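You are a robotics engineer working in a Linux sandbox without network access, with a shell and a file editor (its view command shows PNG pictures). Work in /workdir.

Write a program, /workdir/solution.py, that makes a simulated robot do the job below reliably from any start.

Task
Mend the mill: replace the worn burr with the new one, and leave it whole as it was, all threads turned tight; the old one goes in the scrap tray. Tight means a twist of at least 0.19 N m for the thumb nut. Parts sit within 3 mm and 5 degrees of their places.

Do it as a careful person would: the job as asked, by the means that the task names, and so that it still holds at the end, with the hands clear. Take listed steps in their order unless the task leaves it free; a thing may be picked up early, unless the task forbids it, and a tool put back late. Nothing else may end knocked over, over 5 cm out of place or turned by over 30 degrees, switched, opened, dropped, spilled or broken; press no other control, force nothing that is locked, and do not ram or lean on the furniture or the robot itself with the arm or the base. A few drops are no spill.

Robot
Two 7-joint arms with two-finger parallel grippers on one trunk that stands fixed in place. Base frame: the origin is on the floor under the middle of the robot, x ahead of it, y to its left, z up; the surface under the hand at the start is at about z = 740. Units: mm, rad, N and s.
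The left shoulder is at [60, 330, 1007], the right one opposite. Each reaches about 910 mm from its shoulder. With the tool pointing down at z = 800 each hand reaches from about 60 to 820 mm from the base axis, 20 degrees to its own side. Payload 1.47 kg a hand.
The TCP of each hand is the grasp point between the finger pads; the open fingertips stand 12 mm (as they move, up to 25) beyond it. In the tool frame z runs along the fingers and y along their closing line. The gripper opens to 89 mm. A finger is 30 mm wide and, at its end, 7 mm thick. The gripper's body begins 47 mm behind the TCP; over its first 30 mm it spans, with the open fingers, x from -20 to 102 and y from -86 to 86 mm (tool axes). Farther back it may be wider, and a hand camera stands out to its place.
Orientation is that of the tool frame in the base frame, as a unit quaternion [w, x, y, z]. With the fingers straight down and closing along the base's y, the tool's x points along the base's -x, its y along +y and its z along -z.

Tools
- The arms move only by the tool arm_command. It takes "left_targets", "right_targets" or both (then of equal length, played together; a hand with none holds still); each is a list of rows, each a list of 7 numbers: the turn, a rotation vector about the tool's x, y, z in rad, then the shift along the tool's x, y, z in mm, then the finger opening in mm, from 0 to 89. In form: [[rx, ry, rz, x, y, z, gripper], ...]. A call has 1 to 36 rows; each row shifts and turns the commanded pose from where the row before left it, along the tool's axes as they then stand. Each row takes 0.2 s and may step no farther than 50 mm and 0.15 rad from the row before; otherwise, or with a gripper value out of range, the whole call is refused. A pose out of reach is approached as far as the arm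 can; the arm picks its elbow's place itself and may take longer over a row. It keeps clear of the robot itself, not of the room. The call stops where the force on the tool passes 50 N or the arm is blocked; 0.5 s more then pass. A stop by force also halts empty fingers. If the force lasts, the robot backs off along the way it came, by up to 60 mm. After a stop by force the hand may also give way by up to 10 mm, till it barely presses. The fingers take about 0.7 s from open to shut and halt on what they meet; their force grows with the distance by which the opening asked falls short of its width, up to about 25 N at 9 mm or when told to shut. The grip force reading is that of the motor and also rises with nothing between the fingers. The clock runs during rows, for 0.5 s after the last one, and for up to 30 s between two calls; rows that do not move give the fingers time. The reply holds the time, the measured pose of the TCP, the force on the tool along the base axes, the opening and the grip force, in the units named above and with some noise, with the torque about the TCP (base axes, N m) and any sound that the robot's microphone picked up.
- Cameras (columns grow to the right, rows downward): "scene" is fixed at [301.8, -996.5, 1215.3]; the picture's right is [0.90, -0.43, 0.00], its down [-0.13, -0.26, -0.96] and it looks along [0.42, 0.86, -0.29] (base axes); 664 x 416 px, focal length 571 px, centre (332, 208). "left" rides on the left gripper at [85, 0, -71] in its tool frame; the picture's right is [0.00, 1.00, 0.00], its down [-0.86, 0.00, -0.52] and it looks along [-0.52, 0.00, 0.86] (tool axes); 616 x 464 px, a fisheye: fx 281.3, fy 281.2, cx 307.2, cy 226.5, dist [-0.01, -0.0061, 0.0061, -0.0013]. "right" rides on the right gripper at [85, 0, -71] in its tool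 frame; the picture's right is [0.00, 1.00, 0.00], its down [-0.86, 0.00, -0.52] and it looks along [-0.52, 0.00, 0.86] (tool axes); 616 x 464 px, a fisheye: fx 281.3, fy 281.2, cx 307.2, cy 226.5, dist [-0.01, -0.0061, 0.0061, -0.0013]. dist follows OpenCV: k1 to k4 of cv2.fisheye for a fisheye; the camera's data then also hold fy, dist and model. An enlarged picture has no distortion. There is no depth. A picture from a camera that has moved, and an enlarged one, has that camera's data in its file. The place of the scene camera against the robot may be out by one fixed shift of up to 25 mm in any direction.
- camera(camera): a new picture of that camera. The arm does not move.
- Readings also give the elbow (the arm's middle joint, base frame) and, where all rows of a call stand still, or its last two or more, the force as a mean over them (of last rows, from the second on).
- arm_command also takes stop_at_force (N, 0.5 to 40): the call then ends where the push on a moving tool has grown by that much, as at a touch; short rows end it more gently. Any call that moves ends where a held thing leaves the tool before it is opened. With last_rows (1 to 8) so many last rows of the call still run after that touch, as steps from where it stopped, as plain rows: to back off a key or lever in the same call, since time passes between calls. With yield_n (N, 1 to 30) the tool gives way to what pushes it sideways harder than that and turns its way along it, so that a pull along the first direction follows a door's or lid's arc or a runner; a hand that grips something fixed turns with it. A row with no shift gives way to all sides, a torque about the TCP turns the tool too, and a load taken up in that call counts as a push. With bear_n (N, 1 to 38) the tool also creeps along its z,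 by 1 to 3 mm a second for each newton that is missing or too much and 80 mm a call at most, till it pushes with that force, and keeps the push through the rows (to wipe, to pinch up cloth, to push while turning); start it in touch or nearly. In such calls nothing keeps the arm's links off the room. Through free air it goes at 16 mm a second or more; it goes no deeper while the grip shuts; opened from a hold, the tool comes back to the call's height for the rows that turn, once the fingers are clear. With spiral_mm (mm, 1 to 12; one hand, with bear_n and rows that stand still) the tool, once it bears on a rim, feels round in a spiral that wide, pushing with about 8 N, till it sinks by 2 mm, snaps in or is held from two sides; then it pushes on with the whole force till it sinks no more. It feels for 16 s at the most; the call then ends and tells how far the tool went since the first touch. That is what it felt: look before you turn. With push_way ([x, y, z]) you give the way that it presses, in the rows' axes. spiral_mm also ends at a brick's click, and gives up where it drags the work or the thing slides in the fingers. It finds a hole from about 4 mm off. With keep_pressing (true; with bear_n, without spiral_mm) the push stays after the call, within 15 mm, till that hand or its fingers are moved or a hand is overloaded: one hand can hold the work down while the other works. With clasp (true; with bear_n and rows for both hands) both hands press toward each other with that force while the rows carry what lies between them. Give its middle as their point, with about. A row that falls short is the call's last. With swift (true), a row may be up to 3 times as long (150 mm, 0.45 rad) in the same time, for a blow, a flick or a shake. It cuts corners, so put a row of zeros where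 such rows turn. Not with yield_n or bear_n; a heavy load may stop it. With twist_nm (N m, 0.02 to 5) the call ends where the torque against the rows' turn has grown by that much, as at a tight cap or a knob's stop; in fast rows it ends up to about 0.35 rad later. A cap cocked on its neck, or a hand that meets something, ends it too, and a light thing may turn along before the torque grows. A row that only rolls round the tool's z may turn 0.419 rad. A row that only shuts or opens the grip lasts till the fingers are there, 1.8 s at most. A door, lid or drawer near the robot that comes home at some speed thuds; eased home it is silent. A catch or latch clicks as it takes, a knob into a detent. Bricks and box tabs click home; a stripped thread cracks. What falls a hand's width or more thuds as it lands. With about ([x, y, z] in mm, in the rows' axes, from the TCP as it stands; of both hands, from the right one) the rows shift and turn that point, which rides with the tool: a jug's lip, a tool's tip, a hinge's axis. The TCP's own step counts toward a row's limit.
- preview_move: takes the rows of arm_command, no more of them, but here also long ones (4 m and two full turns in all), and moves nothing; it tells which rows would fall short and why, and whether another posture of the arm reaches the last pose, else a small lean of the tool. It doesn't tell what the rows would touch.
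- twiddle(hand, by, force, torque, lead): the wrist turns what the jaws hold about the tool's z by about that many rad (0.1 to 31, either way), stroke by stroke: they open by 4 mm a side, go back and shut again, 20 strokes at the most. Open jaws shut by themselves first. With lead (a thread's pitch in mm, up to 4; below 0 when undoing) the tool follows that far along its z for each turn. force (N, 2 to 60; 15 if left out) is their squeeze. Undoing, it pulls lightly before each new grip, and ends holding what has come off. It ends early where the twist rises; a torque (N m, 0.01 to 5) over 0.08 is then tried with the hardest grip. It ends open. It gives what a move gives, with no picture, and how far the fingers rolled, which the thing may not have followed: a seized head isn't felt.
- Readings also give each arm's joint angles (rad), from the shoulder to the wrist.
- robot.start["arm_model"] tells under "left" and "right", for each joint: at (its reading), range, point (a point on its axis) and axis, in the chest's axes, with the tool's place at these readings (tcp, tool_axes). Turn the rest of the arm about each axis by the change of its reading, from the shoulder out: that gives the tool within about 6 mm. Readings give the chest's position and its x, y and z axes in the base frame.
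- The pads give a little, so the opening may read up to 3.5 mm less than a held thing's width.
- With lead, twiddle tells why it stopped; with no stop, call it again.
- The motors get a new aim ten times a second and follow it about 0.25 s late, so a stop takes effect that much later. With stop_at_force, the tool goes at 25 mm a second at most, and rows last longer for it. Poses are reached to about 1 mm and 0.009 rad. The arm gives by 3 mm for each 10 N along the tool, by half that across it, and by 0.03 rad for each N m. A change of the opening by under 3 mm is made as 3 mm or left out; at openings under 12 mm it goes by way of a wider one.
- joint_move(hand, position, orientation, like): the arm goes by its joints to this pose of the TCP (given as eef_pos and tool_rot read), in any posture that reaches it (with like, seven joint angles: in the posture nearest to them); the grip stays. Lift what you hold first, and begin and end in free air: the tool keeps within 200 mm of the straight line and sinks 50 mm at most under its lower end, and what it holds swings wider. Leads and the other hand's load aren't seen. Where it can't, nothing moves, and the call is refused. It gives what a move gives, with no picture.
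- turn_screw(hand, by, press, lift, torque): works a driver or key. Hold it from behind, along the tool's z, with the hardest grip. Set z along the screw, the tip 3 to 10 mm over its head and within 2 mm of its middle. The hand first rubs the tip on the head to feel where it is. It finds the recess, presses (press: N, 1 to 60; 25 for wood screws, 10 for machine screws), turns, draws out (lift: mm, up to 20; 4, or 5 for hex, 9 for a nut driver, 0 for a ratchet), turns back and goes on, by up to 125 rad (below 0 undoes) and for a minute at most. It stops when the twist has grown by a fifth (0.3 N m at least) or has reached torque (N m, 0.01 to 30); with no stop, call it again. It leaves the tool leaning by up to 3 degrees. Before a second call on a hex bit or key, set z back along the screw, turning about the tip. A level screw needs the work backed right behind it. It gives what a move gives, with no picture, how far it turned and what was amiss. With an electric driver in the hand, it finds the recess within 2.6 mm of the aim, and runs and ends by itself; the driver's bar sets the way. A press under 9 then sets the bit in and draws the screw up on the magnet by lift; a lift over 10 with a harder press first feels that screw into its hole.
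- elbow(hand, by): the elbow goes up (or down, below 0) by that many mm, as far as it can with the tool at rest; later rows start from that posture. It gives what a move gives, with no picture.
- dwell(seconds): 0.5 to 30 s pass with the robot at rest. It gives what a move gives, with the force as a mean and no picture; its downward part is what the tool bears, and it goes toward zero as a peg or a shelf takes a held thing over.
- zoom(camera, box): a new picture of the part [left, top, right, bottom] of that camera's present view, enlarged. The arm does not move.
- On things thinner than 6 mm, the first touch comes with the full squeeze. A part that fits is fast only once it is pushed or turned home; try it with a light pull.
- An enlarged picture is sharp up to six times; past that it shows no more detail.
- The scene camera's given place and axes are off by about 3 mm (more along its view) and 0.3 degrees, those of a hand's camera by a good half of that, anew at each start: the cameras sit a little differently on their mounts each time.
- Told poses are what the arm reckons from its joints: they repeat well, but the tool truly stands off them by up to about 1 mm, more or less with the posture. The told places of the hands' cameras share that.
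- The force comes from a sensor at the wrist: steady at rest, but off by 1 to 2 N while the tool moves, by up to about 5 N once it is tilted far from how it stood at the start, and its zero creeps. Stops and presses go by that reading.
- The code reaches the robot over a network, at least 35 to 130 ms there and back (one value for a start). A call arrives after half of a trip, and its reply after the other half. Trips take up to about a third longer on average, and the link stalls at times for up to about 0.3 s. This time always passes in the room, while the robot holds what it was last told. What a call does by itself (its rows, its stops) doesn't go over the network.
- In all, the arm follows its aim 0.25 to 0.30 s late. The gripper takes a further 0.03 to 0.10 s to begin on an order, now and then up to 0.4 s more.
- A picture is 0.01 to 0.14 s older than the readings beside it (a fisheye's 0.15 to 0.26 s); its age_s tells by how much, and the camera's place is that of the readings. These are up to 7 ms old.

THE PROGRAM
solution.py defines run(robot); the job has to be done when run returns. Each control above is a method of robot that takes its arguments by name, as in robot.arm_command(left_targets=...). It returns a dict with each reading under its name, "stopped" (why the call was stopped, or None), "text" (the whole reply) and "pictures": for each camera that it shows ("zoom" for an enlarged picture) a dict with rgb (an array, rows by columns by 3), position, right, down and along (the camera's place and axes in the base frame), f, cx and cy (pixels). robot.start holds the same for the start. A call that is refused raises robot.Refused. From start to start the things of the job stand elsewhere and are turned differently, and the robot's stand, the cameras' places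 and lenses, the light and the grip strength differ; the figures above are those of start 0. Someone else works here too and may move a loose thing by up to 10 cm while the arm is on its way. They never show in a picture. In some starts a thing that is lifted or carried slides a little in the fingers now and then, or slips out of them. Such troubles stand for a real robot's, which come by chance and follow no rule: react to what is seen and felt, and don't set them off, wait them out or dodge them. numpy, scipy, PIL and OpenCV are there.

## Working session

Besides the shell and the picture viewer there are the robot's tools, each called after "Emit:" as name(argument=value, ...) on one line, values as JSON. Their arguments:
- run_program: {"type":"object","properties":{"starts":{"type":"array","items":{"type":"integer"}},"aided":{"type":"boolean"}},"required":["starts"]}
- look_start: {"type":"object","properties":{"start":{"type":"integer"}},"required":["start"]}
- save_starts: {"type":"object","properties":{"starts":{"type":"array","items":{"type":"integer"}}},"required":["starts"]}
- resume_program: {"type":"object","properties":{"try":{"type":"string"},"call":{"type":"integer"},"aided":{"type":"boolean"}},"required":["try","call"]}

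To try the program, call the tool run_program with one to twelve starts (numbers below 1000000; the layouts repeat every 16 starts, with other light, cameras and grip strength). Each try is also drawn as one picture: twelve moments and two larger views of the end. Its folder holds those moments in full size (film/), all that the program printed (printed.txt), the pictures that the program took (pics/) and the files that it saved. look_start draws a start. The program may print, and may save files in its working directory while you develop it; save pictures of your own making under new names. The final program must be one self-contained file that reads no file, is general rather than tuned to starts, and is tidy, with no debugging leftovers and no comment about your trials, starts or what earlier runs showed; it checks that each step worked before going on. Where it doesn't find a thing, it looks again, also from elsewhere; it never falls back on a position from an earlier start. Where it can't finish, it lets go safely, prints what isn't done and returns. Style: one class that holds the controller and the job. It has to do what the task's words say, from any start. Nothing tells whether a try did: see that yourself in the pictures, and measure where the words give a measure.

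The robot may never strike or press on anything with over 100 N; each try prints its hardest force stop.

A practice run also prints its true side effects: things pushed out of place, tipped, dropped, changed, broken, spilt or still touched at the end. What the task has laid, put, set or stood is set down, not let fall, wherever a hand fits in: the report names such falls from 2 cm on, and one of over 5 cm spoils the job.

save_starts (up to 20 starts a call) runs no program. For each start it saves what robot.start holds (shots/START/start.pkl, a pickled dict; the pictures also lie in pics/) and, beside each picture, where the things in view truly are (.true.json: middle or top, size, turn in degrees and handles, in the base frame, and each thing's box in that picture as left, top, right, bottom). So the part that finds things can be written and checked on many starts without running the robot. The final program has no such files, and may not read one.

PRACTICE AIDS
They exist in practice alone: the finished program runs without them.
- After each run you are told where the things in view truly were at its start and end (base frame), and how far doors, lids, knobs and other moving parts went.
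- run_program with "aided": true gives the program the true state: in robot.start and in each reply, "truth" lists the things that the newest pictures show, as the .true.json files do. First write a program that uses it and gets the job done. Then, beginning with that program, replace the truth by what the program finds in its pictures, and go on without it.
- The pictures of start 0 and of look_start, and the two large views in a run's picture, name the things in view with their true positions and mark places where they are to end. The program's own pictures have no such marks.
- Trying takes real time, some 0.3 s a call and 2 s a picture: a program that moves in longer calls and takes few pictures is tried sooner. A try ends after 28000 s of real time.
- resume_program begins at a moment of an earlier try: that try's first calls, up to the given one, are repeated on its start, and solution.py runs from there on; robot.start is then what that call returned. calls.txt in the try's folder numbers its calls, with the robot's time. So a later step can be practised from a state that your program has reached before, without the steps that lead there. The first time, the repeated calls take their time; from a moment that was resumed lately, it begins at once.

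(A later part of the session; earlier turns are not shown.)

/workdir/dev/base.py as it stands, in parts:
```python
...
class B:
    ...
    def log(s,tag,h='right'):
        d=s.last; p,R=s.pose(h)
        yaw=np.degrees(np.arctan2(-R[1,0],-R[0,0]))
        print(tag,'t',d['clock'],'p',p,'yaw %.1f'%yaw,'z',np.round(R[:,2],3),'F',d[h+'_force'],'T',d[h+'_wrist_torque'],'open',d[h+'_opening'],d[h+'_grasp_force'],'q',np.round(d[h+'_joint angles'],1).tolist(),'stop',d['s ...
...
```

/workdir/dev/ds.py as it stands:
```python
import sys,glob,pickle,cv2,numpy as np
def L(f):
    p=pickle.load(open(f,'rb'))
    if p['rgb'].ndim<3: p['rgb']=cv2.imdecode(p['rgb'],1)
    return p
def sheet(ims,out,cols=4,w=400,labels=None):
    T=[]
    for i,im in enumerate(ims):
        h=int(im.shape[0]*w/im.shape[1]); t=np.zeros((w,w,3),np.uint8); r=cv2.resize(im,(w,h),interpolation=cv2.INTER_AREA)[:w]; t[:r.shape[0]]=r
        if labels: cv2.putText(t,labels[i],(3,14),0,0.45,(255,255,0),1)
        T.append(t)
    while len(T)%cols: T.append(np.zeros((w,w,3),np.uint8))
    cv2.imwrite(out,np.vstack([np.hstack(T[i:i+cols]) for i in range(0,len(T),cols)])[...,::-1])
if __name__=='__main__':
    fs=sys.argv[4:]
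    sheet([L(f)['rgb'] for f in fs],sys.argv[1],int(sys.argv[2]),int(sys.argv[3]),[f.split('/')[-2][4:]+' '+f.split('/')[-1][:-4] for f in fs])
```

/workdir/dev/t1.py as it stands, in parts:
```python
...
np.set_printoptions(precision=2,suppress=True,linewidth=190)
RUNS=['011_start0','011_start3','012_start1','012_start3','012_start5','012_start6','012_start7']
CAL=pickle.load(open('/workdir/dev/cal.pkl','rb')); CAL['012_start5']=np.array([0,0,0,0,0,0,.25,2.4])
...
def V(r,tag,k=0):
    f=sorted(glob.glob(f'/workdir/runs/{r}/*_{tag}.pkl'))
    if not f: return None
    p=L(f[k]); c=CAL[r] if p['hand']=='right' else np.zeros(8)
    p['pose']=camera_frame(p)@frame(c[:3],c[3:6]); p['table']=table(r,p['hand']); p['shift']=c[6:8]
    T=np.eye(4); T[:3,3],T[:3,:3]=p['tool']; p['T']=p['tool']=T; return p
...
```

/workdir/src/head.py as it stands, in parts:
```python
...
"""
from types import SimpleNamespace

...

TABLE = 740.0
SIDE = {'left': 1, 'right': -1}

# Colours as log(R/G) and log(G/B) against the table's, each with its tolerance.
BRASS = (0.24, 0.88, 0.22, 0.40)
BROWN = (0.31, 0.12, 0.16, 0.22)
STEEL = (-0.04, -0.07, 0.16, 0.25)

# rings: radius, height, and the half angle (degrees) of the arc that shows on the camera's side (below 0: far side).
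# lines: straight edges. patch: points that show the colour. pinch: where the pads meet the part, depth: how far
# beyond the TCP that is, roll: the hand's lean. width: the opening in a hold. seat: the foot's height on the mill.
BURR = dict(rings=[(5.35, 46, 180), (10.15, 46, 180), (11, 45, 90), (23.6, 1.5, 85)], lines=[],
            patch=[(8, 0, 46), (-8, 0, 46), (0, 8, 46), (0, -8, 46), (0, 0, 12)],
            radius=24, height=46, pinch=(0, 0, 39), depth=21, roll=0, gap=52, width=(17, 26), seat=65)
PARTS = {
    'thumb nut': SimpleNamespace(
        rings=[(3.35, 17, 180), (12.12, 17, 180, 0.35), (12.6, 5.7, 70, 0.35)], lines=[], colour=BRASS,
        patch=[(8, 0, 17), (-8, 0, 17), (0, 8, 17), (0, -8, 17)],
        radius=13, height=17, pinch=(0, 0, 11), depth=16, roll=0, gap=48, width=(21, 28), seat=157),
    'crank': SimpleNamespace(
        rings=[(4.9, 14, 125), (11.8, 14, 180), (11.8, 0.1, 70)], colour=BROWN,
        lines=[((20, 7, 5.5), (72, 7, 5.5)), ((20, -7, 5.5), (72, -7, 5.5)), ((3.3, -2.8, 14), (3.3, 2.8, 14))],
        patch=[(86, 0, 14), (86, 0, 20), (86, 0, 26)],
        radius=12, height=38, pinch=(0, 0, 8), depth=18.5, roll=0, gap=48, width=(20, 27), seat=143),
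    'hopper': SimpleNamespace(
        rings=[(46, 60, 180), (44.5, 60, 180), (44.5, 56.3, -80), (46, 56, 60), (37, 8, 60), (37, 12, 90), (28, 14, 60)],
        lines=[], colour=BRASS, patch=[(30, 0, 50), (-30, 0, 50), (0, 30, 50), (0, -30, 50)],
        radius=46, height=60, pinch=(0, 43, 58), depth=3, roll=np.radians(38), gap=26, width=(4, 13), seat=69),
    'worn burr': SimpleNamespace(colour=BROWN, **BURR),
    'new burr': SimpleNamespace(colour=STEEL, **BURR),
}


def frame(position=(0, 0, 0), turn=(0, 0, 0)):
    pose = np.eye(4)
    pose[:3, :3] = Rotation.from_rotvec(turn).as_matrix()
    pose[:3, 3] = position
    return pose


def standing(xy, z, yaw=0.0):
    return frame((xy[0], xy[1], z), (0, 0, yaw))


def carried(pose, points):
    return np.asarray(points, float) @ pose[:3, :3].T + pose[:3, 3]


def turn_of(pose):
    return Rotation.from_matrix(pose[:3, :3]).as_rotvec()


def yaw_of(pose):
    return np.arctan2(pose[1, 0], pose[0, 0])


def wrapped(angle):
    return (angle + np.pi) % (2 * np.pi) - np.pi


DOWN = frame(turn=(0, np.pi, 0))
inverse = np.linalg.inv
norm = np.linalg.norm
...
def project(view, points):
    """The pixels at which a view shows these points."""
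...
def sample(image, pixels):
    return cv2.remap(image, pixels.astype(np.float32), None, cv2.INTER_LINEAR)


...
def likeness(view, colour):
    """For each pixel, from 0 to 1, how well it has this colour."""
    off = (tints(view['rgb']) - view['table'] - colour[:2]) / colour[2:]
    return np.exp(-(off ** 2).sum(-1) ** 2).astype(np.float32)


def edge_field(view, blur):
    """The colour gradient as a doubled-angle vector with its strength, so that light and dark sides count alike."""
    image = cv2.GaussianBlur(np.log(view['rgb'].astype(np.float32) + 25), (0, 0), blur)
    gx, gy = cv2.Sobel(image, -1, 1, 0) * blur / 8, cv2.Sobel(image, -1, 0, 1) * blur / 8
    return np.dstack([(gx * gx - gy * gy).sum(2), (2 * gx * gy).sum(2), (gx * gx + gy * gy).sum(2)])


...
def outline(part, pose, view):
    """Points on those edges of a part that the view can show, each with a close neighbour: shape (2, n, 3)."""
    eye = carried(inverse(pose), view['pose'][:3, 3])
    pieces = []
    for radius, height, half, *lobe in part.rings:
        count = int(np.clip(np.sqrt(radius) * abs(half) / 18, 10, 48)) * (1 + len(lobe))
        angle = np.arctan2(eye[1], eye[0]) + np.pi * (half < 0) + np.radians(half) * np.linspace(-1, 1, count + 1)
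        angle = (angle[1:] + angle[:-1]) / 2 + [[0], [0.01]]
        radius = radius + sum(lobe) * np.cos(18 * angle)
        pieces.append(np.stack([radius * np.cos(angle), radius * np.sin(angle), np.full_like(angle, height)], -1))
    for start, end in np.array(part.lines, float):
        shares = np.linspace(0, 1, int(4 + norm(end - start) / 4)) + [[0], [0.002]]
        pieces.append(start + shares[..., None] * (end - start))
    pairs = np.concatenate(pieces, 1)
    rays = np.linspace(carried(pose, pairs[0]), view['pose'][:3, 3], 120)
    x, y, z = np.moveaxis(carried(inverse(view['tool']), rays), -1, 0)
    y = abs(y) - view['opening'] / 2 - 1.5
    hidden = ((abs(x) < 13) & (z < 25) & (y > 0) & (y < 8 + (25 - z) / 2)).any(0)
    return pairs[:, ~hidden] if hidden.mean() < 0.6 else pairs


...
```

View /workdir/pics/s1.png

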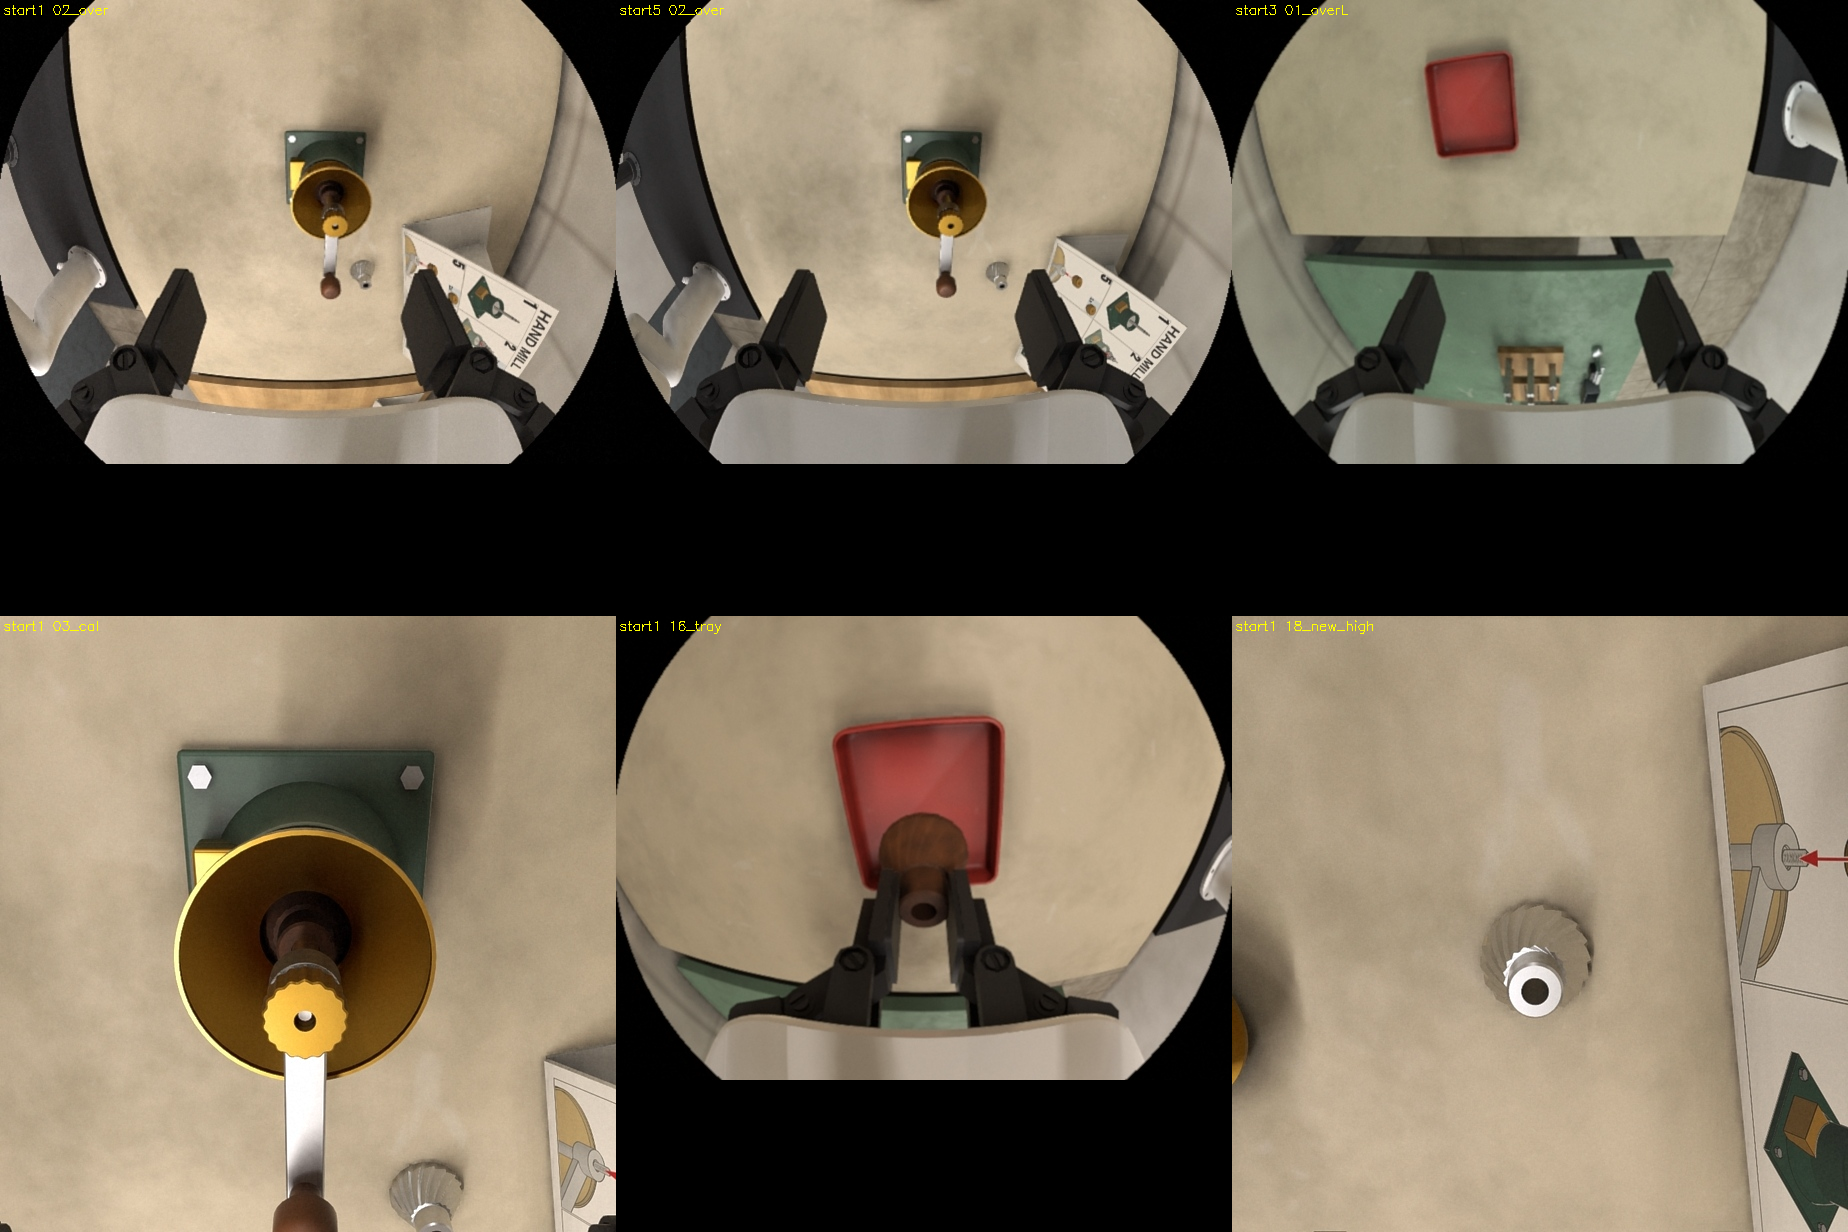

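```bash
cd /workdir && cat > dev/t5.py <<'E'
from t1 import *
GRID=np.dstack([*np.mgrid[250:1000:5,-650:650:5],np.full((150,260),740.)])
ims=[]
for r in ['012_start1','012_start3','012_start5','011_start0']:
  for tag in ['over','overL','tray']:
    v=V(r,tag)
    if v is None: continue
    px=project(v,GRID)
    e=np.sqrt(edge_field(v,1.2)[...,2]); l=likeness(v,(0,0,0.10,0.13)); br=v['rgb'].max(-1)>40
    bare=sample(((e<0.03)&(l>.5)&br).astype(np.float32),px)>0.99
    bare=cv2.morphologyEx(bare.astype(np.uint8),cv2.MORPH_OPEN,np.ones((5,5),np.uint8))>0
    red=sample(likeness(v,(0.68,-0.08,0.27,0.2)),project(v,GRID+[0,0,20]))>.5
    im=sample(v['rgb'],px); im[~bare]=im[~bare]//2+np.array([0,0,120],np.uint8); im[red]=(255,0,255)
    if red.sum()>100:
        n,lab,st,_=cv2.connectedComponentsWithStats(red.astype(np.uint8)); k=1+st[1:,4].argmax()
        c,s,a=cv2.minAreaRect(GRID[lab==k][:,:2].astype(np.float32)); print(r,tag,np.array(c),np.array(s),v['truth']['scrap']['top'])
    ims.append(np.ascontiguousarray(im[::-1,::-1]))
T=[cv2.resize(i,None,fx=2.2,fy=2.2) for i in ims]
while len(T)%3: T.append(T[0]*0)
cv2.imwrite('/workdir/pics/s1.png',np.vstack([np.hstack(T[i:i+3]) for i in range(0,len(T),3)])[...,::-1])
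for r in RUNS: print(r,V(r,'over')['truth'].get('leaflet'))
E
cd dev && python t5.py
```

```text
012_start1 overL [535. 285.] [ 70. 110.] [536.0, 254.0, 744.0]
012_start1 tray [540.53 251.82] [105.92 130.7 ] [536.0, 254.0, 744.0]
012_start3 overL [620. 380.] [100. 130.] [622.0, 381.0, 744.0]
012_start3 tray [622.5 372.5] [115.  95.] [622.0, 381.0, 744.0]
012_start5 overL [597.41 286.03] [113.27 107.7 ] [596.0, 277.0, 744.0]
012_start5 tray [597.97 269.44] [116.86  96.51] [596.0, 277.0, 744.0]
011_start0 over [578.92 258.12] [130.86 109.15] [583.0, 268.0, 744.0]
011_start0 overL [573.02 271.25] [127.27 104.8 ] [583.0, 268.0, 744.0]
011_start0 tray [576.76 267.94] [125.19  97.75] [583.0, 268.0, 744.0]
011_start0 None
011_start3 None
012_start1 None
012_start3 None
012_start5 None
012_start6 None
012_start7 {'name': 'leaflet', 'centre': [833.0, -307.0, 873.0], 'size': [420.0, 193.0, 265.0], 'yaw': -85.0, 'tilt': 0, 'foot_top_z': [740.0, 1005.0], 't': 7.3}
```

View /workdir/pics/s1.png

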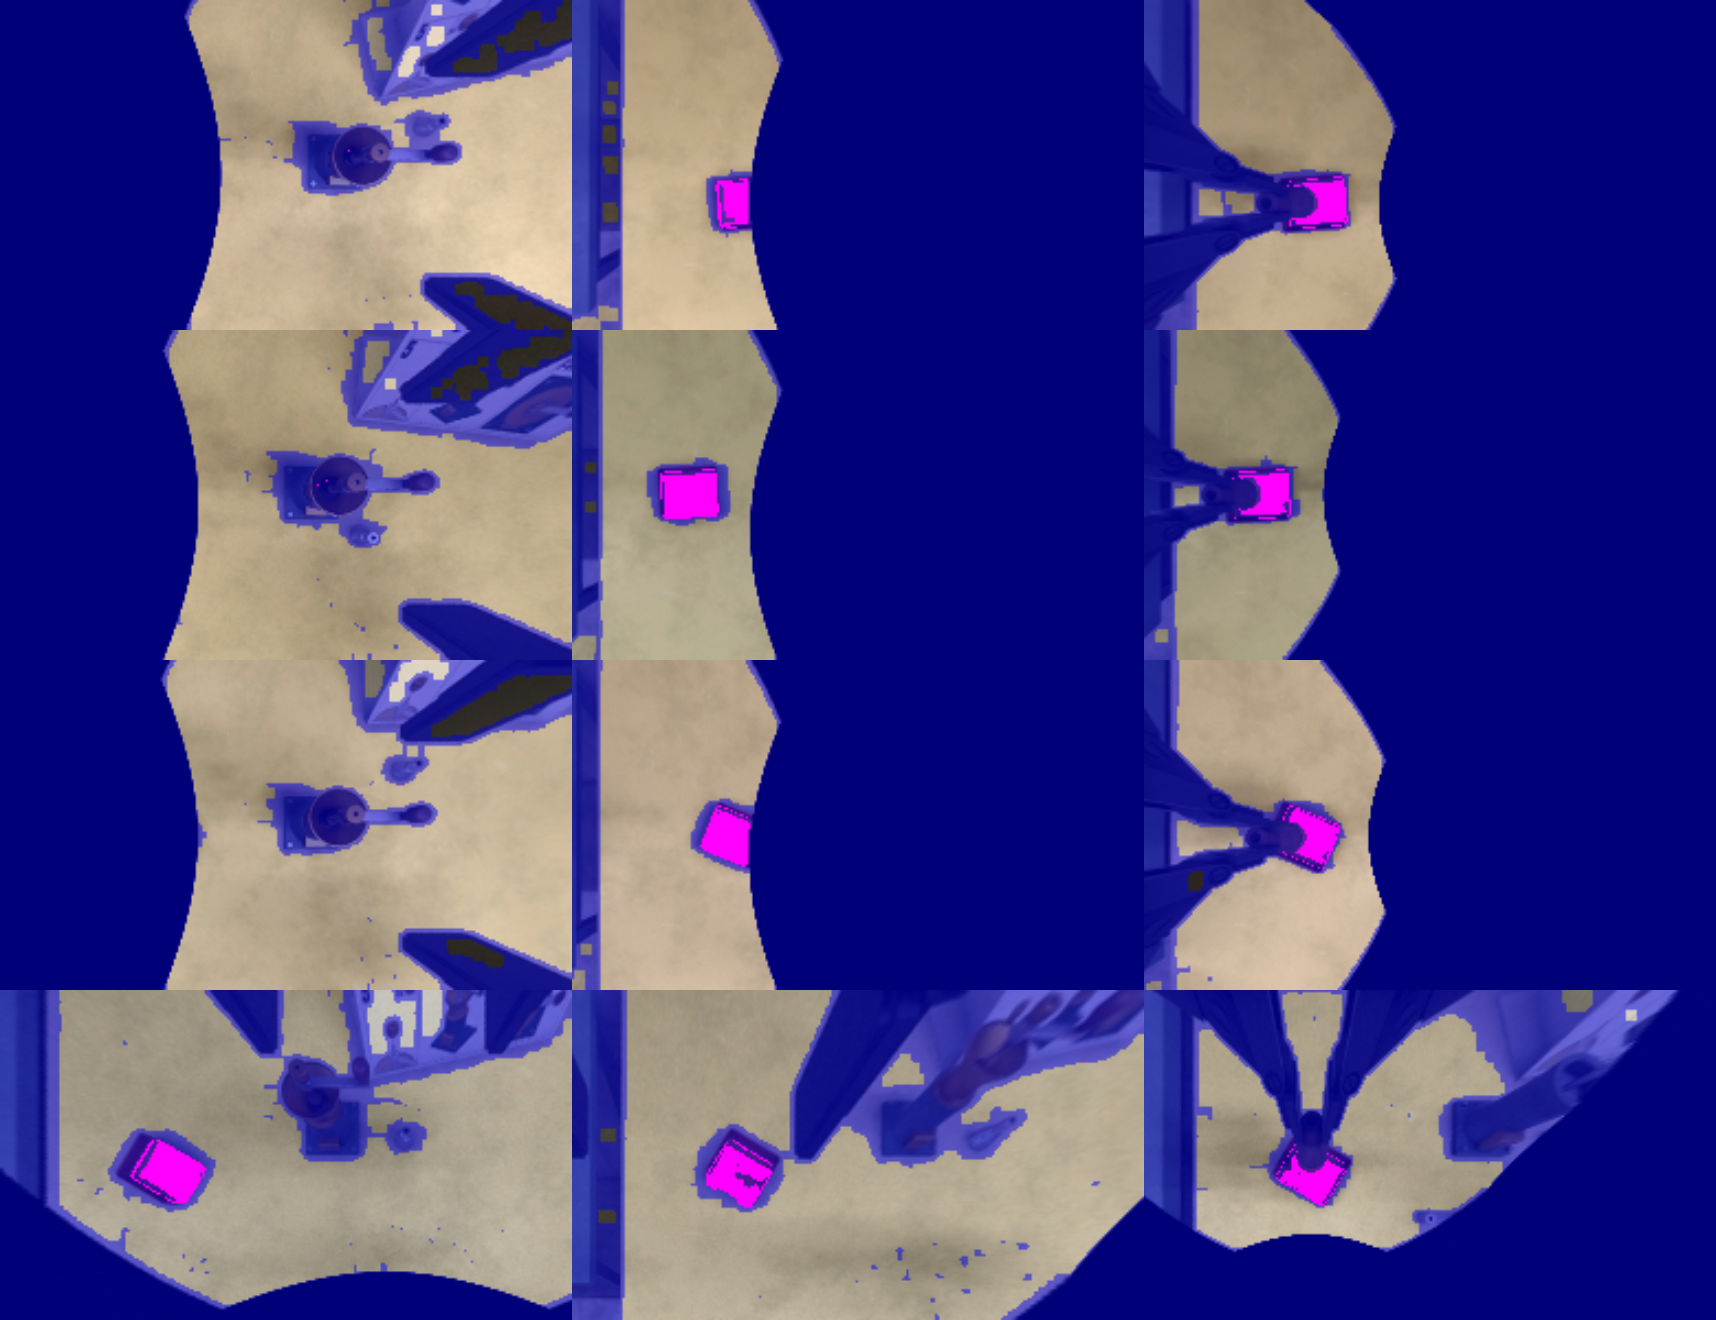

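```bash
cd /workdir && python - <<'E'
import pickle,numpy as np,sys
sys.path.insert(0,'dev')
from ds import L
for s in range(0,16,3):
    d=pickle.load(open(f'shots/{s}/start.pkl','rb')); print([ (k,d[k]) for k in d if 'chest' in k], d['pictures']['right']['rgb'].shape, round(d['pictures']['right']['f'],1))
print(d.keys()); print({k:v for k,v in d['pictures']['right'].items() if k!='rgb'})
a=L('runs/012_start1/19_new_low.pkl'); R=a['tool'][1]; print({k:v for k,v in a.items() if k not in('rgb','truth','tool')}); print(R.T@a['along'])
print(d['arm_model']['right'])
E
grep -n -A12 "worn t" runs/012_start6/printed.txt | cut -c1-420
```

```text
[('chest position', [0.0, 0.1, 1007.1]), ('chest axes', [[1.0, 0.0, 0.0], [0.0, 1.0, 0.0], [0.0, 0.0, 1.0]])] (464, 616, 3) 281.3
[('chest position', [-0.0, -0.1, 1007.0]), ('chest axes', [[1.0, -0.0002, 0.0], [0.0002, 1.0, 0.0], [0.0, 0.0, 1.0]])] (464, 616, 3) 281.3
[('chest position', [-0.0, -0.2, 1007.1]), ('chest axes', [[1.0, -0.0002, 0.0], [0.0002, 1.0, 0.0], [0.0, 0.0, 1.0]])] (464, 616, 3) 281.3
[('chest position', [0.0, 0.0, 1006.8]), ('chest axes', [[1.0, -0.0002, 0.0], [0.0002, 1.0, 0.0], [0.0, 0.0, 1.0]])] (464, 616, 3) 281.3
[('chest position', [0.1, -0.1, 1007.0]), ('chest axes', [[1.0, -0.0002, 0.0], [0.0002, 1.0, 0.0], [0.0, 0.0, 1.0]])] (464, 616, 3) 281.3
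[('chest position', [-0.1, 0.1, 1006.9]), ('chest axes', [[1.0, -0.0002, 0.0], [0.0002, 1.0, 0.0], [0.0, 0.0, 1.0]])] (464, 616, 3) 281.3
dict_keys(['stopped', 'text', 'clock', 'left_eef_pos', 'left_tool_rot', 'left_force', 'left_wrist_torque', 'left_opening', 'left_grasp_force', 'left_joint angles', 'left_elbow', 'right_eef_pos', 'right_tool_rot', 'right_force', 'right_wrist_torque', 'right_opening', 'right_grasp_force', 'right_joint angles', 'right_elbow', 'chest position', 'chest axes', 'pictures', 'arm_model'])
{'position': array([ 275.1, -148.8, 1263.4]), 'right': array([-0.0021,  1.    , -0.0016]), 'down': array([0.8564, 0.0027, 0.5164]), 'along': array([ 5.164e-01, -3.000e-04, -8.564e-01]), 'f': 281.3, 'cx': 307.2, 'cy': 226.5, 'fy': 281.2, 'dist': array([-0.01  , -0.0061,  0.0061, -0.0013]), 'model': 'fisheye', 'age_s': 0.244}
{'position': array([ 710.5, -225. ,  921.9]), 'right': array([ 1.    ,  0.0025, -0.0014]), 'down': array([ 0.0029, -0.8559,  0.5171]), 'along': array([ 1.000e-04, -5.171e-01, -8.559e-01]), 'f': 1304.4, 'cx': 321.5, 'cy': 377.7, 'age_s': 0.22, 'opening': 54.7, 'hand': 'right'}
[-5.18309714e-01  5.77496868e-04  8.55167783e-01]
{'at': [1.23325, -0.39759, -0.48712, 1.71601, -0.18658, 1.77797, -2.40314], 'range': [[-3.05433, 3.05433], [-2.02458, 2.05949], [-3.05433, 3.05433], [-0.05236, 3.15905], [-3.05433, 3.05433], [-1.65806, 3.10669], [-3.05433, 3.05433]], 'point': [[60.0, -330.0, 0.0], [60.0, -330.0, 0.0], [22.4, -437.0, 270.1], [59.8, -404.8, 288.1], [305.4, -199.8, 432.9], [305.4, -199.8, 432.9], [361.5, -148.6, 335.9]], 'axis': [[0.0, 0.0, 1.0], [-0.9436, 0.3311, 0.0], [-0.1282, -0.3654, 0.922], [-0.6909, 0.6998, 0.1812], [0.7225, 0.6602, 0.2052], [-0.6745, 0.7383, -0.0003], [-0.0002, -0.0006, -1.0]], 'slides': [False, False, False, False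, False, False, False], 'tcp': [361.5, -148.7, 186.1], 'tool_axes': [[-1.0, -0.0019, 0.0002], [-0.0019, 1.0, -0.0006], [-0.0002, -0.0006, -1.0]]}
17:worn t 153.1 p [629.3 -60.3 864.9] yaw -89.8 z [-0.003 -0.    -1.   ] F [0.3, 0.0, 0.3] T [0.01, 0.04, 0.0] open 44.9 0.1 q [0.2, 0.7, 0.3, 1.4, -0.2, 1.1, -1.0] stop None
18-grab worn burr t 154.4 p [629.6 -60.8 864.6] yaw -89.8 z [-0.003 -0.    -1.   ] F [2.9, -0.3, 0.4] T [0.04, 0.1, 0.0] open 20.8 27.9 q [0.2, 0.7, 0.3, 1.4, -0.2, 1.1, -1.0] stop None
19-SLID 157.2 worn burr [ 0.8  0.5 36.6] [ 1.7  3.1 71.3] tilt 0 yaw -89.0 [630.0, -60.0, 828.0] open 10.6 27.8 tcp [631.4 -60.8 899.4] stopped in row 8 (right hand): the arm was blocked (hand on something outside); the commanded pose is now the measured one
20-SLID 159.6 worn burr [ 1.7  3.1 71.3] [ 2.6  0.3 71.5] tilt 0 yaw -89.0 [630.0, -60.0, 828.0] open 9.9 28.4 tcp [630.4 -59.9 899.5] stopped in row 3 (right hand): the force on the tool passed its limit at 58 N (the readings are from after the stop); the commanded pose is now the measured one
21-HARD t 159.6 p [630.4 -59.9 899.5] yaw -92.4 z [-0.011 -0.038 -0.999] F [5.1, 1.1, 0.0] T [0.01, -0.15, 0.05] open 9.9 28.4 q [0.3, 0.7, 0.3, 1.3, -0.2, 1.2, -1.0] stop stopped in row 3 (right hand): the force on the tool passed its limit at 58 N (the reading
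22-END lost hard
```

```bash
cd /workdir && python - <<'E'
import re
s=open('src/head.py').read()
a=s.index('TABLE = 740.0'); b=s.index('def frame(')
new='''TABLE = 740.0
ABOVE_MILL = TABLE + 183
LOOKOUT = TABLE + 300
GRID = np.dstack([*np.mgrid[250:1000:5, -650:650:5], np.full((150, 260), TABLE)])
SIDE = {'left': 1, 'right': -1}
TWIST = 2.0
PITCH = 1.0

# Colours as log(R/G) and log(G/B) against the table's, each with its tolerance.
BARE = (0.0, 0.0, 0.11, 0.15)
BRASS = (0.24, 0.88, 0.22, 0.40)
BROWN = (0.31, 0.12, 0.16, 0.22)
STEEL = (-0.04, -0.07, 0.16, 0.25)
RED = (0.68, -0.08, 0.27, 0.20)


@dataclass
class Part:
    """The shape and look of a thing, and how it is held."""
    posts: list                 # upright cylinders that enclose it: x, radius, height
    colour: tuple
    patch: list = ()            # points that show the colour
    rings: list = ()            # round edges: radius, height, half arc seen in degrees (below 0: far side), lobes
    lines: list = ()            # straight edges
    spin: float = 0.0           # how far it can turn about its bore before it looks the same
    seat: float = 0.0           # the height of its foot on the mill
    pinch: tuple = (0, 0, 0)    # where the pads meet it
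    depth: float = 0.0          # how far beyond the TCP that is
    roll: float = 0.0           # the hand's sideways lean
    heading: float = np.pi / 2  # the hand's usual yaw, toward its own side
    tilts: tuple = (0.0,)       # the forward leans of the hand that the hold allows
    gap: float = 48             # the opening on the way in
    width: tuple = (20, 28)     # the opening in a good hold


def cross(radius, height):
    return [(radius, 0, height), (-radius, 0, height), (0, radius, height), (0, -radius, height)]


BURR = dict(posts=[(0, 24, 46)], patch=[*cross(8, 46), (0, 0, 12)],
            rings=[(5.35, 46, 180), (10.15, 46, 180), (11, 45, 90), (23.6, 1.5, 85)],
            seat=65, pinch=(0, 0, 39), depth=21, tilts=np.radians([0, 10, 20, 30]), gap=52, width=(17, 26))
PARTS = {
    'mill': Part(
        posts=[(0, 85, 10), (0, 62, 76), (0, 5, 169)], colour=BRASS, patch=cross(30, 119), pinch=(0, 0, 140),
        rings=[(46, 129, 180), (44.5, 129, 180), (44.5, 125.3, -70), (3.35, 174, 180), (12.2, 174, -100)]),
    'scrap tray': Part(posts=[(0, 85, 25)], colour=RED),
    'thumb nut': Part(
        posts=[(0, 13, 17)], colour=BRASS, patch=cross(8, 17), spin=0.3, seat=157, pinch=(0, 0, 11), depth=16,
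        rings=[(3.35, 17, 180), (12.12, 17, 180, 0.35), (12.6, 5.7, 70, 0.35)]),
    'crank': Part(
        posts=[(0, 12, 14), (43, 20, 6), (86, 12, 38)], colour=BROWN, patch=[(86, 0, 14), (86, 0, 20), (86, 0, 26)],
        rings=[(4.9, 14, 125), (11.8, 14, 180), (11.8, 0.1, 70)], spin=np.pi, seat=143, pinch=(0, 0, 8), depth=18.5,
        lines=[((20, 7, 5.5), (72, 7, 5.5)), ((20, -7, 5.5), (72, -7, 5.5)), ((3.3, -2.8, 14), (3.3, 2.8, 14))]),
    'hopper': Part(
        posts=[(0, 46, 60)], colour=BRASS, patch=cross(30, 50),
        rings=[(46, 60, 180), (44.5, 60, 180), (44.5, 56.3, -80), (46, 56, 60), (37, 8, 60), (37, 12, 90), (28, 14, 60)],
        seat=69, pinch=(0, 43, 58), depth=3, roll=np.radians(38), heading=np.radians(170), gap=26, width=(4, 13)),
    'worn burr': Part(colour=BROWN, **BURR),
    'new burr': Part(colour=STEEL, **BURR),
}
THREAD_START = 6.0


'''
s=s[:a]+new+s[b:]
s=s.replace('from types import SimpleNamespace','from dataclasses import dataclass')
s=s.replace("for start, end in np.array(part.lines, float):","for start, end in np.array(part.lines, float):")
s+='''

def hand_shape(opening):
    """Balls (x, y, z, radius) in the tool frame that stand for the fingers and the gripper's body."""
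    fingers = [(0, side * (opening / 2 + out), z, 15) for side in (-1, 1) for out, z in ((0, 25), (20, -20))]
    body = [(x, y, z, 20) for z in (-47, -110, -180) for x in range(z // 5, 100, 28) for y in (-50, -17, 17, 50)]
    return np.array(fingers + body, float)


def part_shape(part):
    return np.array([(x, 0, 0, radius) for x, radius, _ in part.posts], float)


def placed(pose, balls):
    return np.column_stack([carried(pose, balls[:, :3]), balls[:, 3]])


def distances(balls, posts):
    """How far each ball lies beside, and how far above, each post (x, y, top, radius)."""
    beside = norm(balls[:, None, :2] - posts[:, :2], axis=-1) - balls[:, 3:] - posts[:, 3]
    return beside, balls[:, 2:3] - posts[:, 2]


def from_shoulder(hand, pose):
    return pose[:3, 3] - (60, SIDE[hand] * 330, 1007)


def bearing(hand, pose):
    x, y, _ = from_shoulder(hand, pose)
    return np.arctan2(y, x)


def twist_of(hand, pose):
    """How far the hand is rolled from the middle of its wrist's range."""
    return wrapped(yaw_of(pose @ DOWN) - bearing(hand, pose) - np.pi)


def overreach(hand, pose):
    """By how much the arm is too short for a pose; below 0 it reaches."""
    offset, along = from_shoulder(hand, pose), pose[:3, 2]
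    outward = np.cross((offset[1], -offset[0], 0), -along) * -1
    return norm(offset - 247 * along - 76 * outward / norm(outward)) - 638


def within_reach(hand, pose):
    """The pose, drawn toward the shoulder as far as the arm needs."""
    while overreach(hand, pose) > 0:
        pose = frame(from_shoulder(hand, pose) * (-0.01, -0.01, 0)) @ pose
    return pose


def at_height(pose, z):
    return frame((0, 0, z - pose[2, 3])) @ pose


def straight_way(hand, start, end, step):
    """Poses from start to end in a straight line, rolling the way round that the wrist allows."""
    swing = bearing(hand, end) + twist_of(hand, end) - bearing(hand, start) - twist_of(hand, start)
    lean = turn_of(inverse(start) @ frame(turn=(0, 0, -swing)) @ end)
    count = int(max(norm((end - start)[:3, 3]) / step, (abs(swing) + norm(lean)) / 0.145)) + 1
    poses = []
    for share in np.linspace(0, 1, count + 1):
        poses.append(frame(turn=(0, 0, swing * share)) @ start @ frame(turn=lean * share))
        poses[-1][:3, 3] = (start + share * (end - start))[:3, 3]
    return poses
'''
open('src/head.py','w').write(s)
E
python - <<'E'
import sys; sys.path.insert(0,'/workdir/src')
from head import *
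for xy,z in [((772,-330),800),((747,-330),980),((600,50),1080),((600,0),1080)]:
    p=standing(xy,z,-1.57)@DOWN; o=from_shoulder('right',p); al=p[:3,2]
    print(overreach('right',p), np.cross((o[1],-o[0],0),-al)*-1)
E
```

```text
-0.743379791155121 [7.12000000e+02 0.00000000e+00 6.94355898e-17]
11.400492762363115 [6.87000000e+02 0.00000000e+00 6.69975424e-17]
28.190625844545707 [ 5.40000000e+02  3.80000000e+02 -4.64839018e-14]
4.248156571613549 [ 5.40000000e+02  3.30000000e+02 -4.03606697e-14]
```

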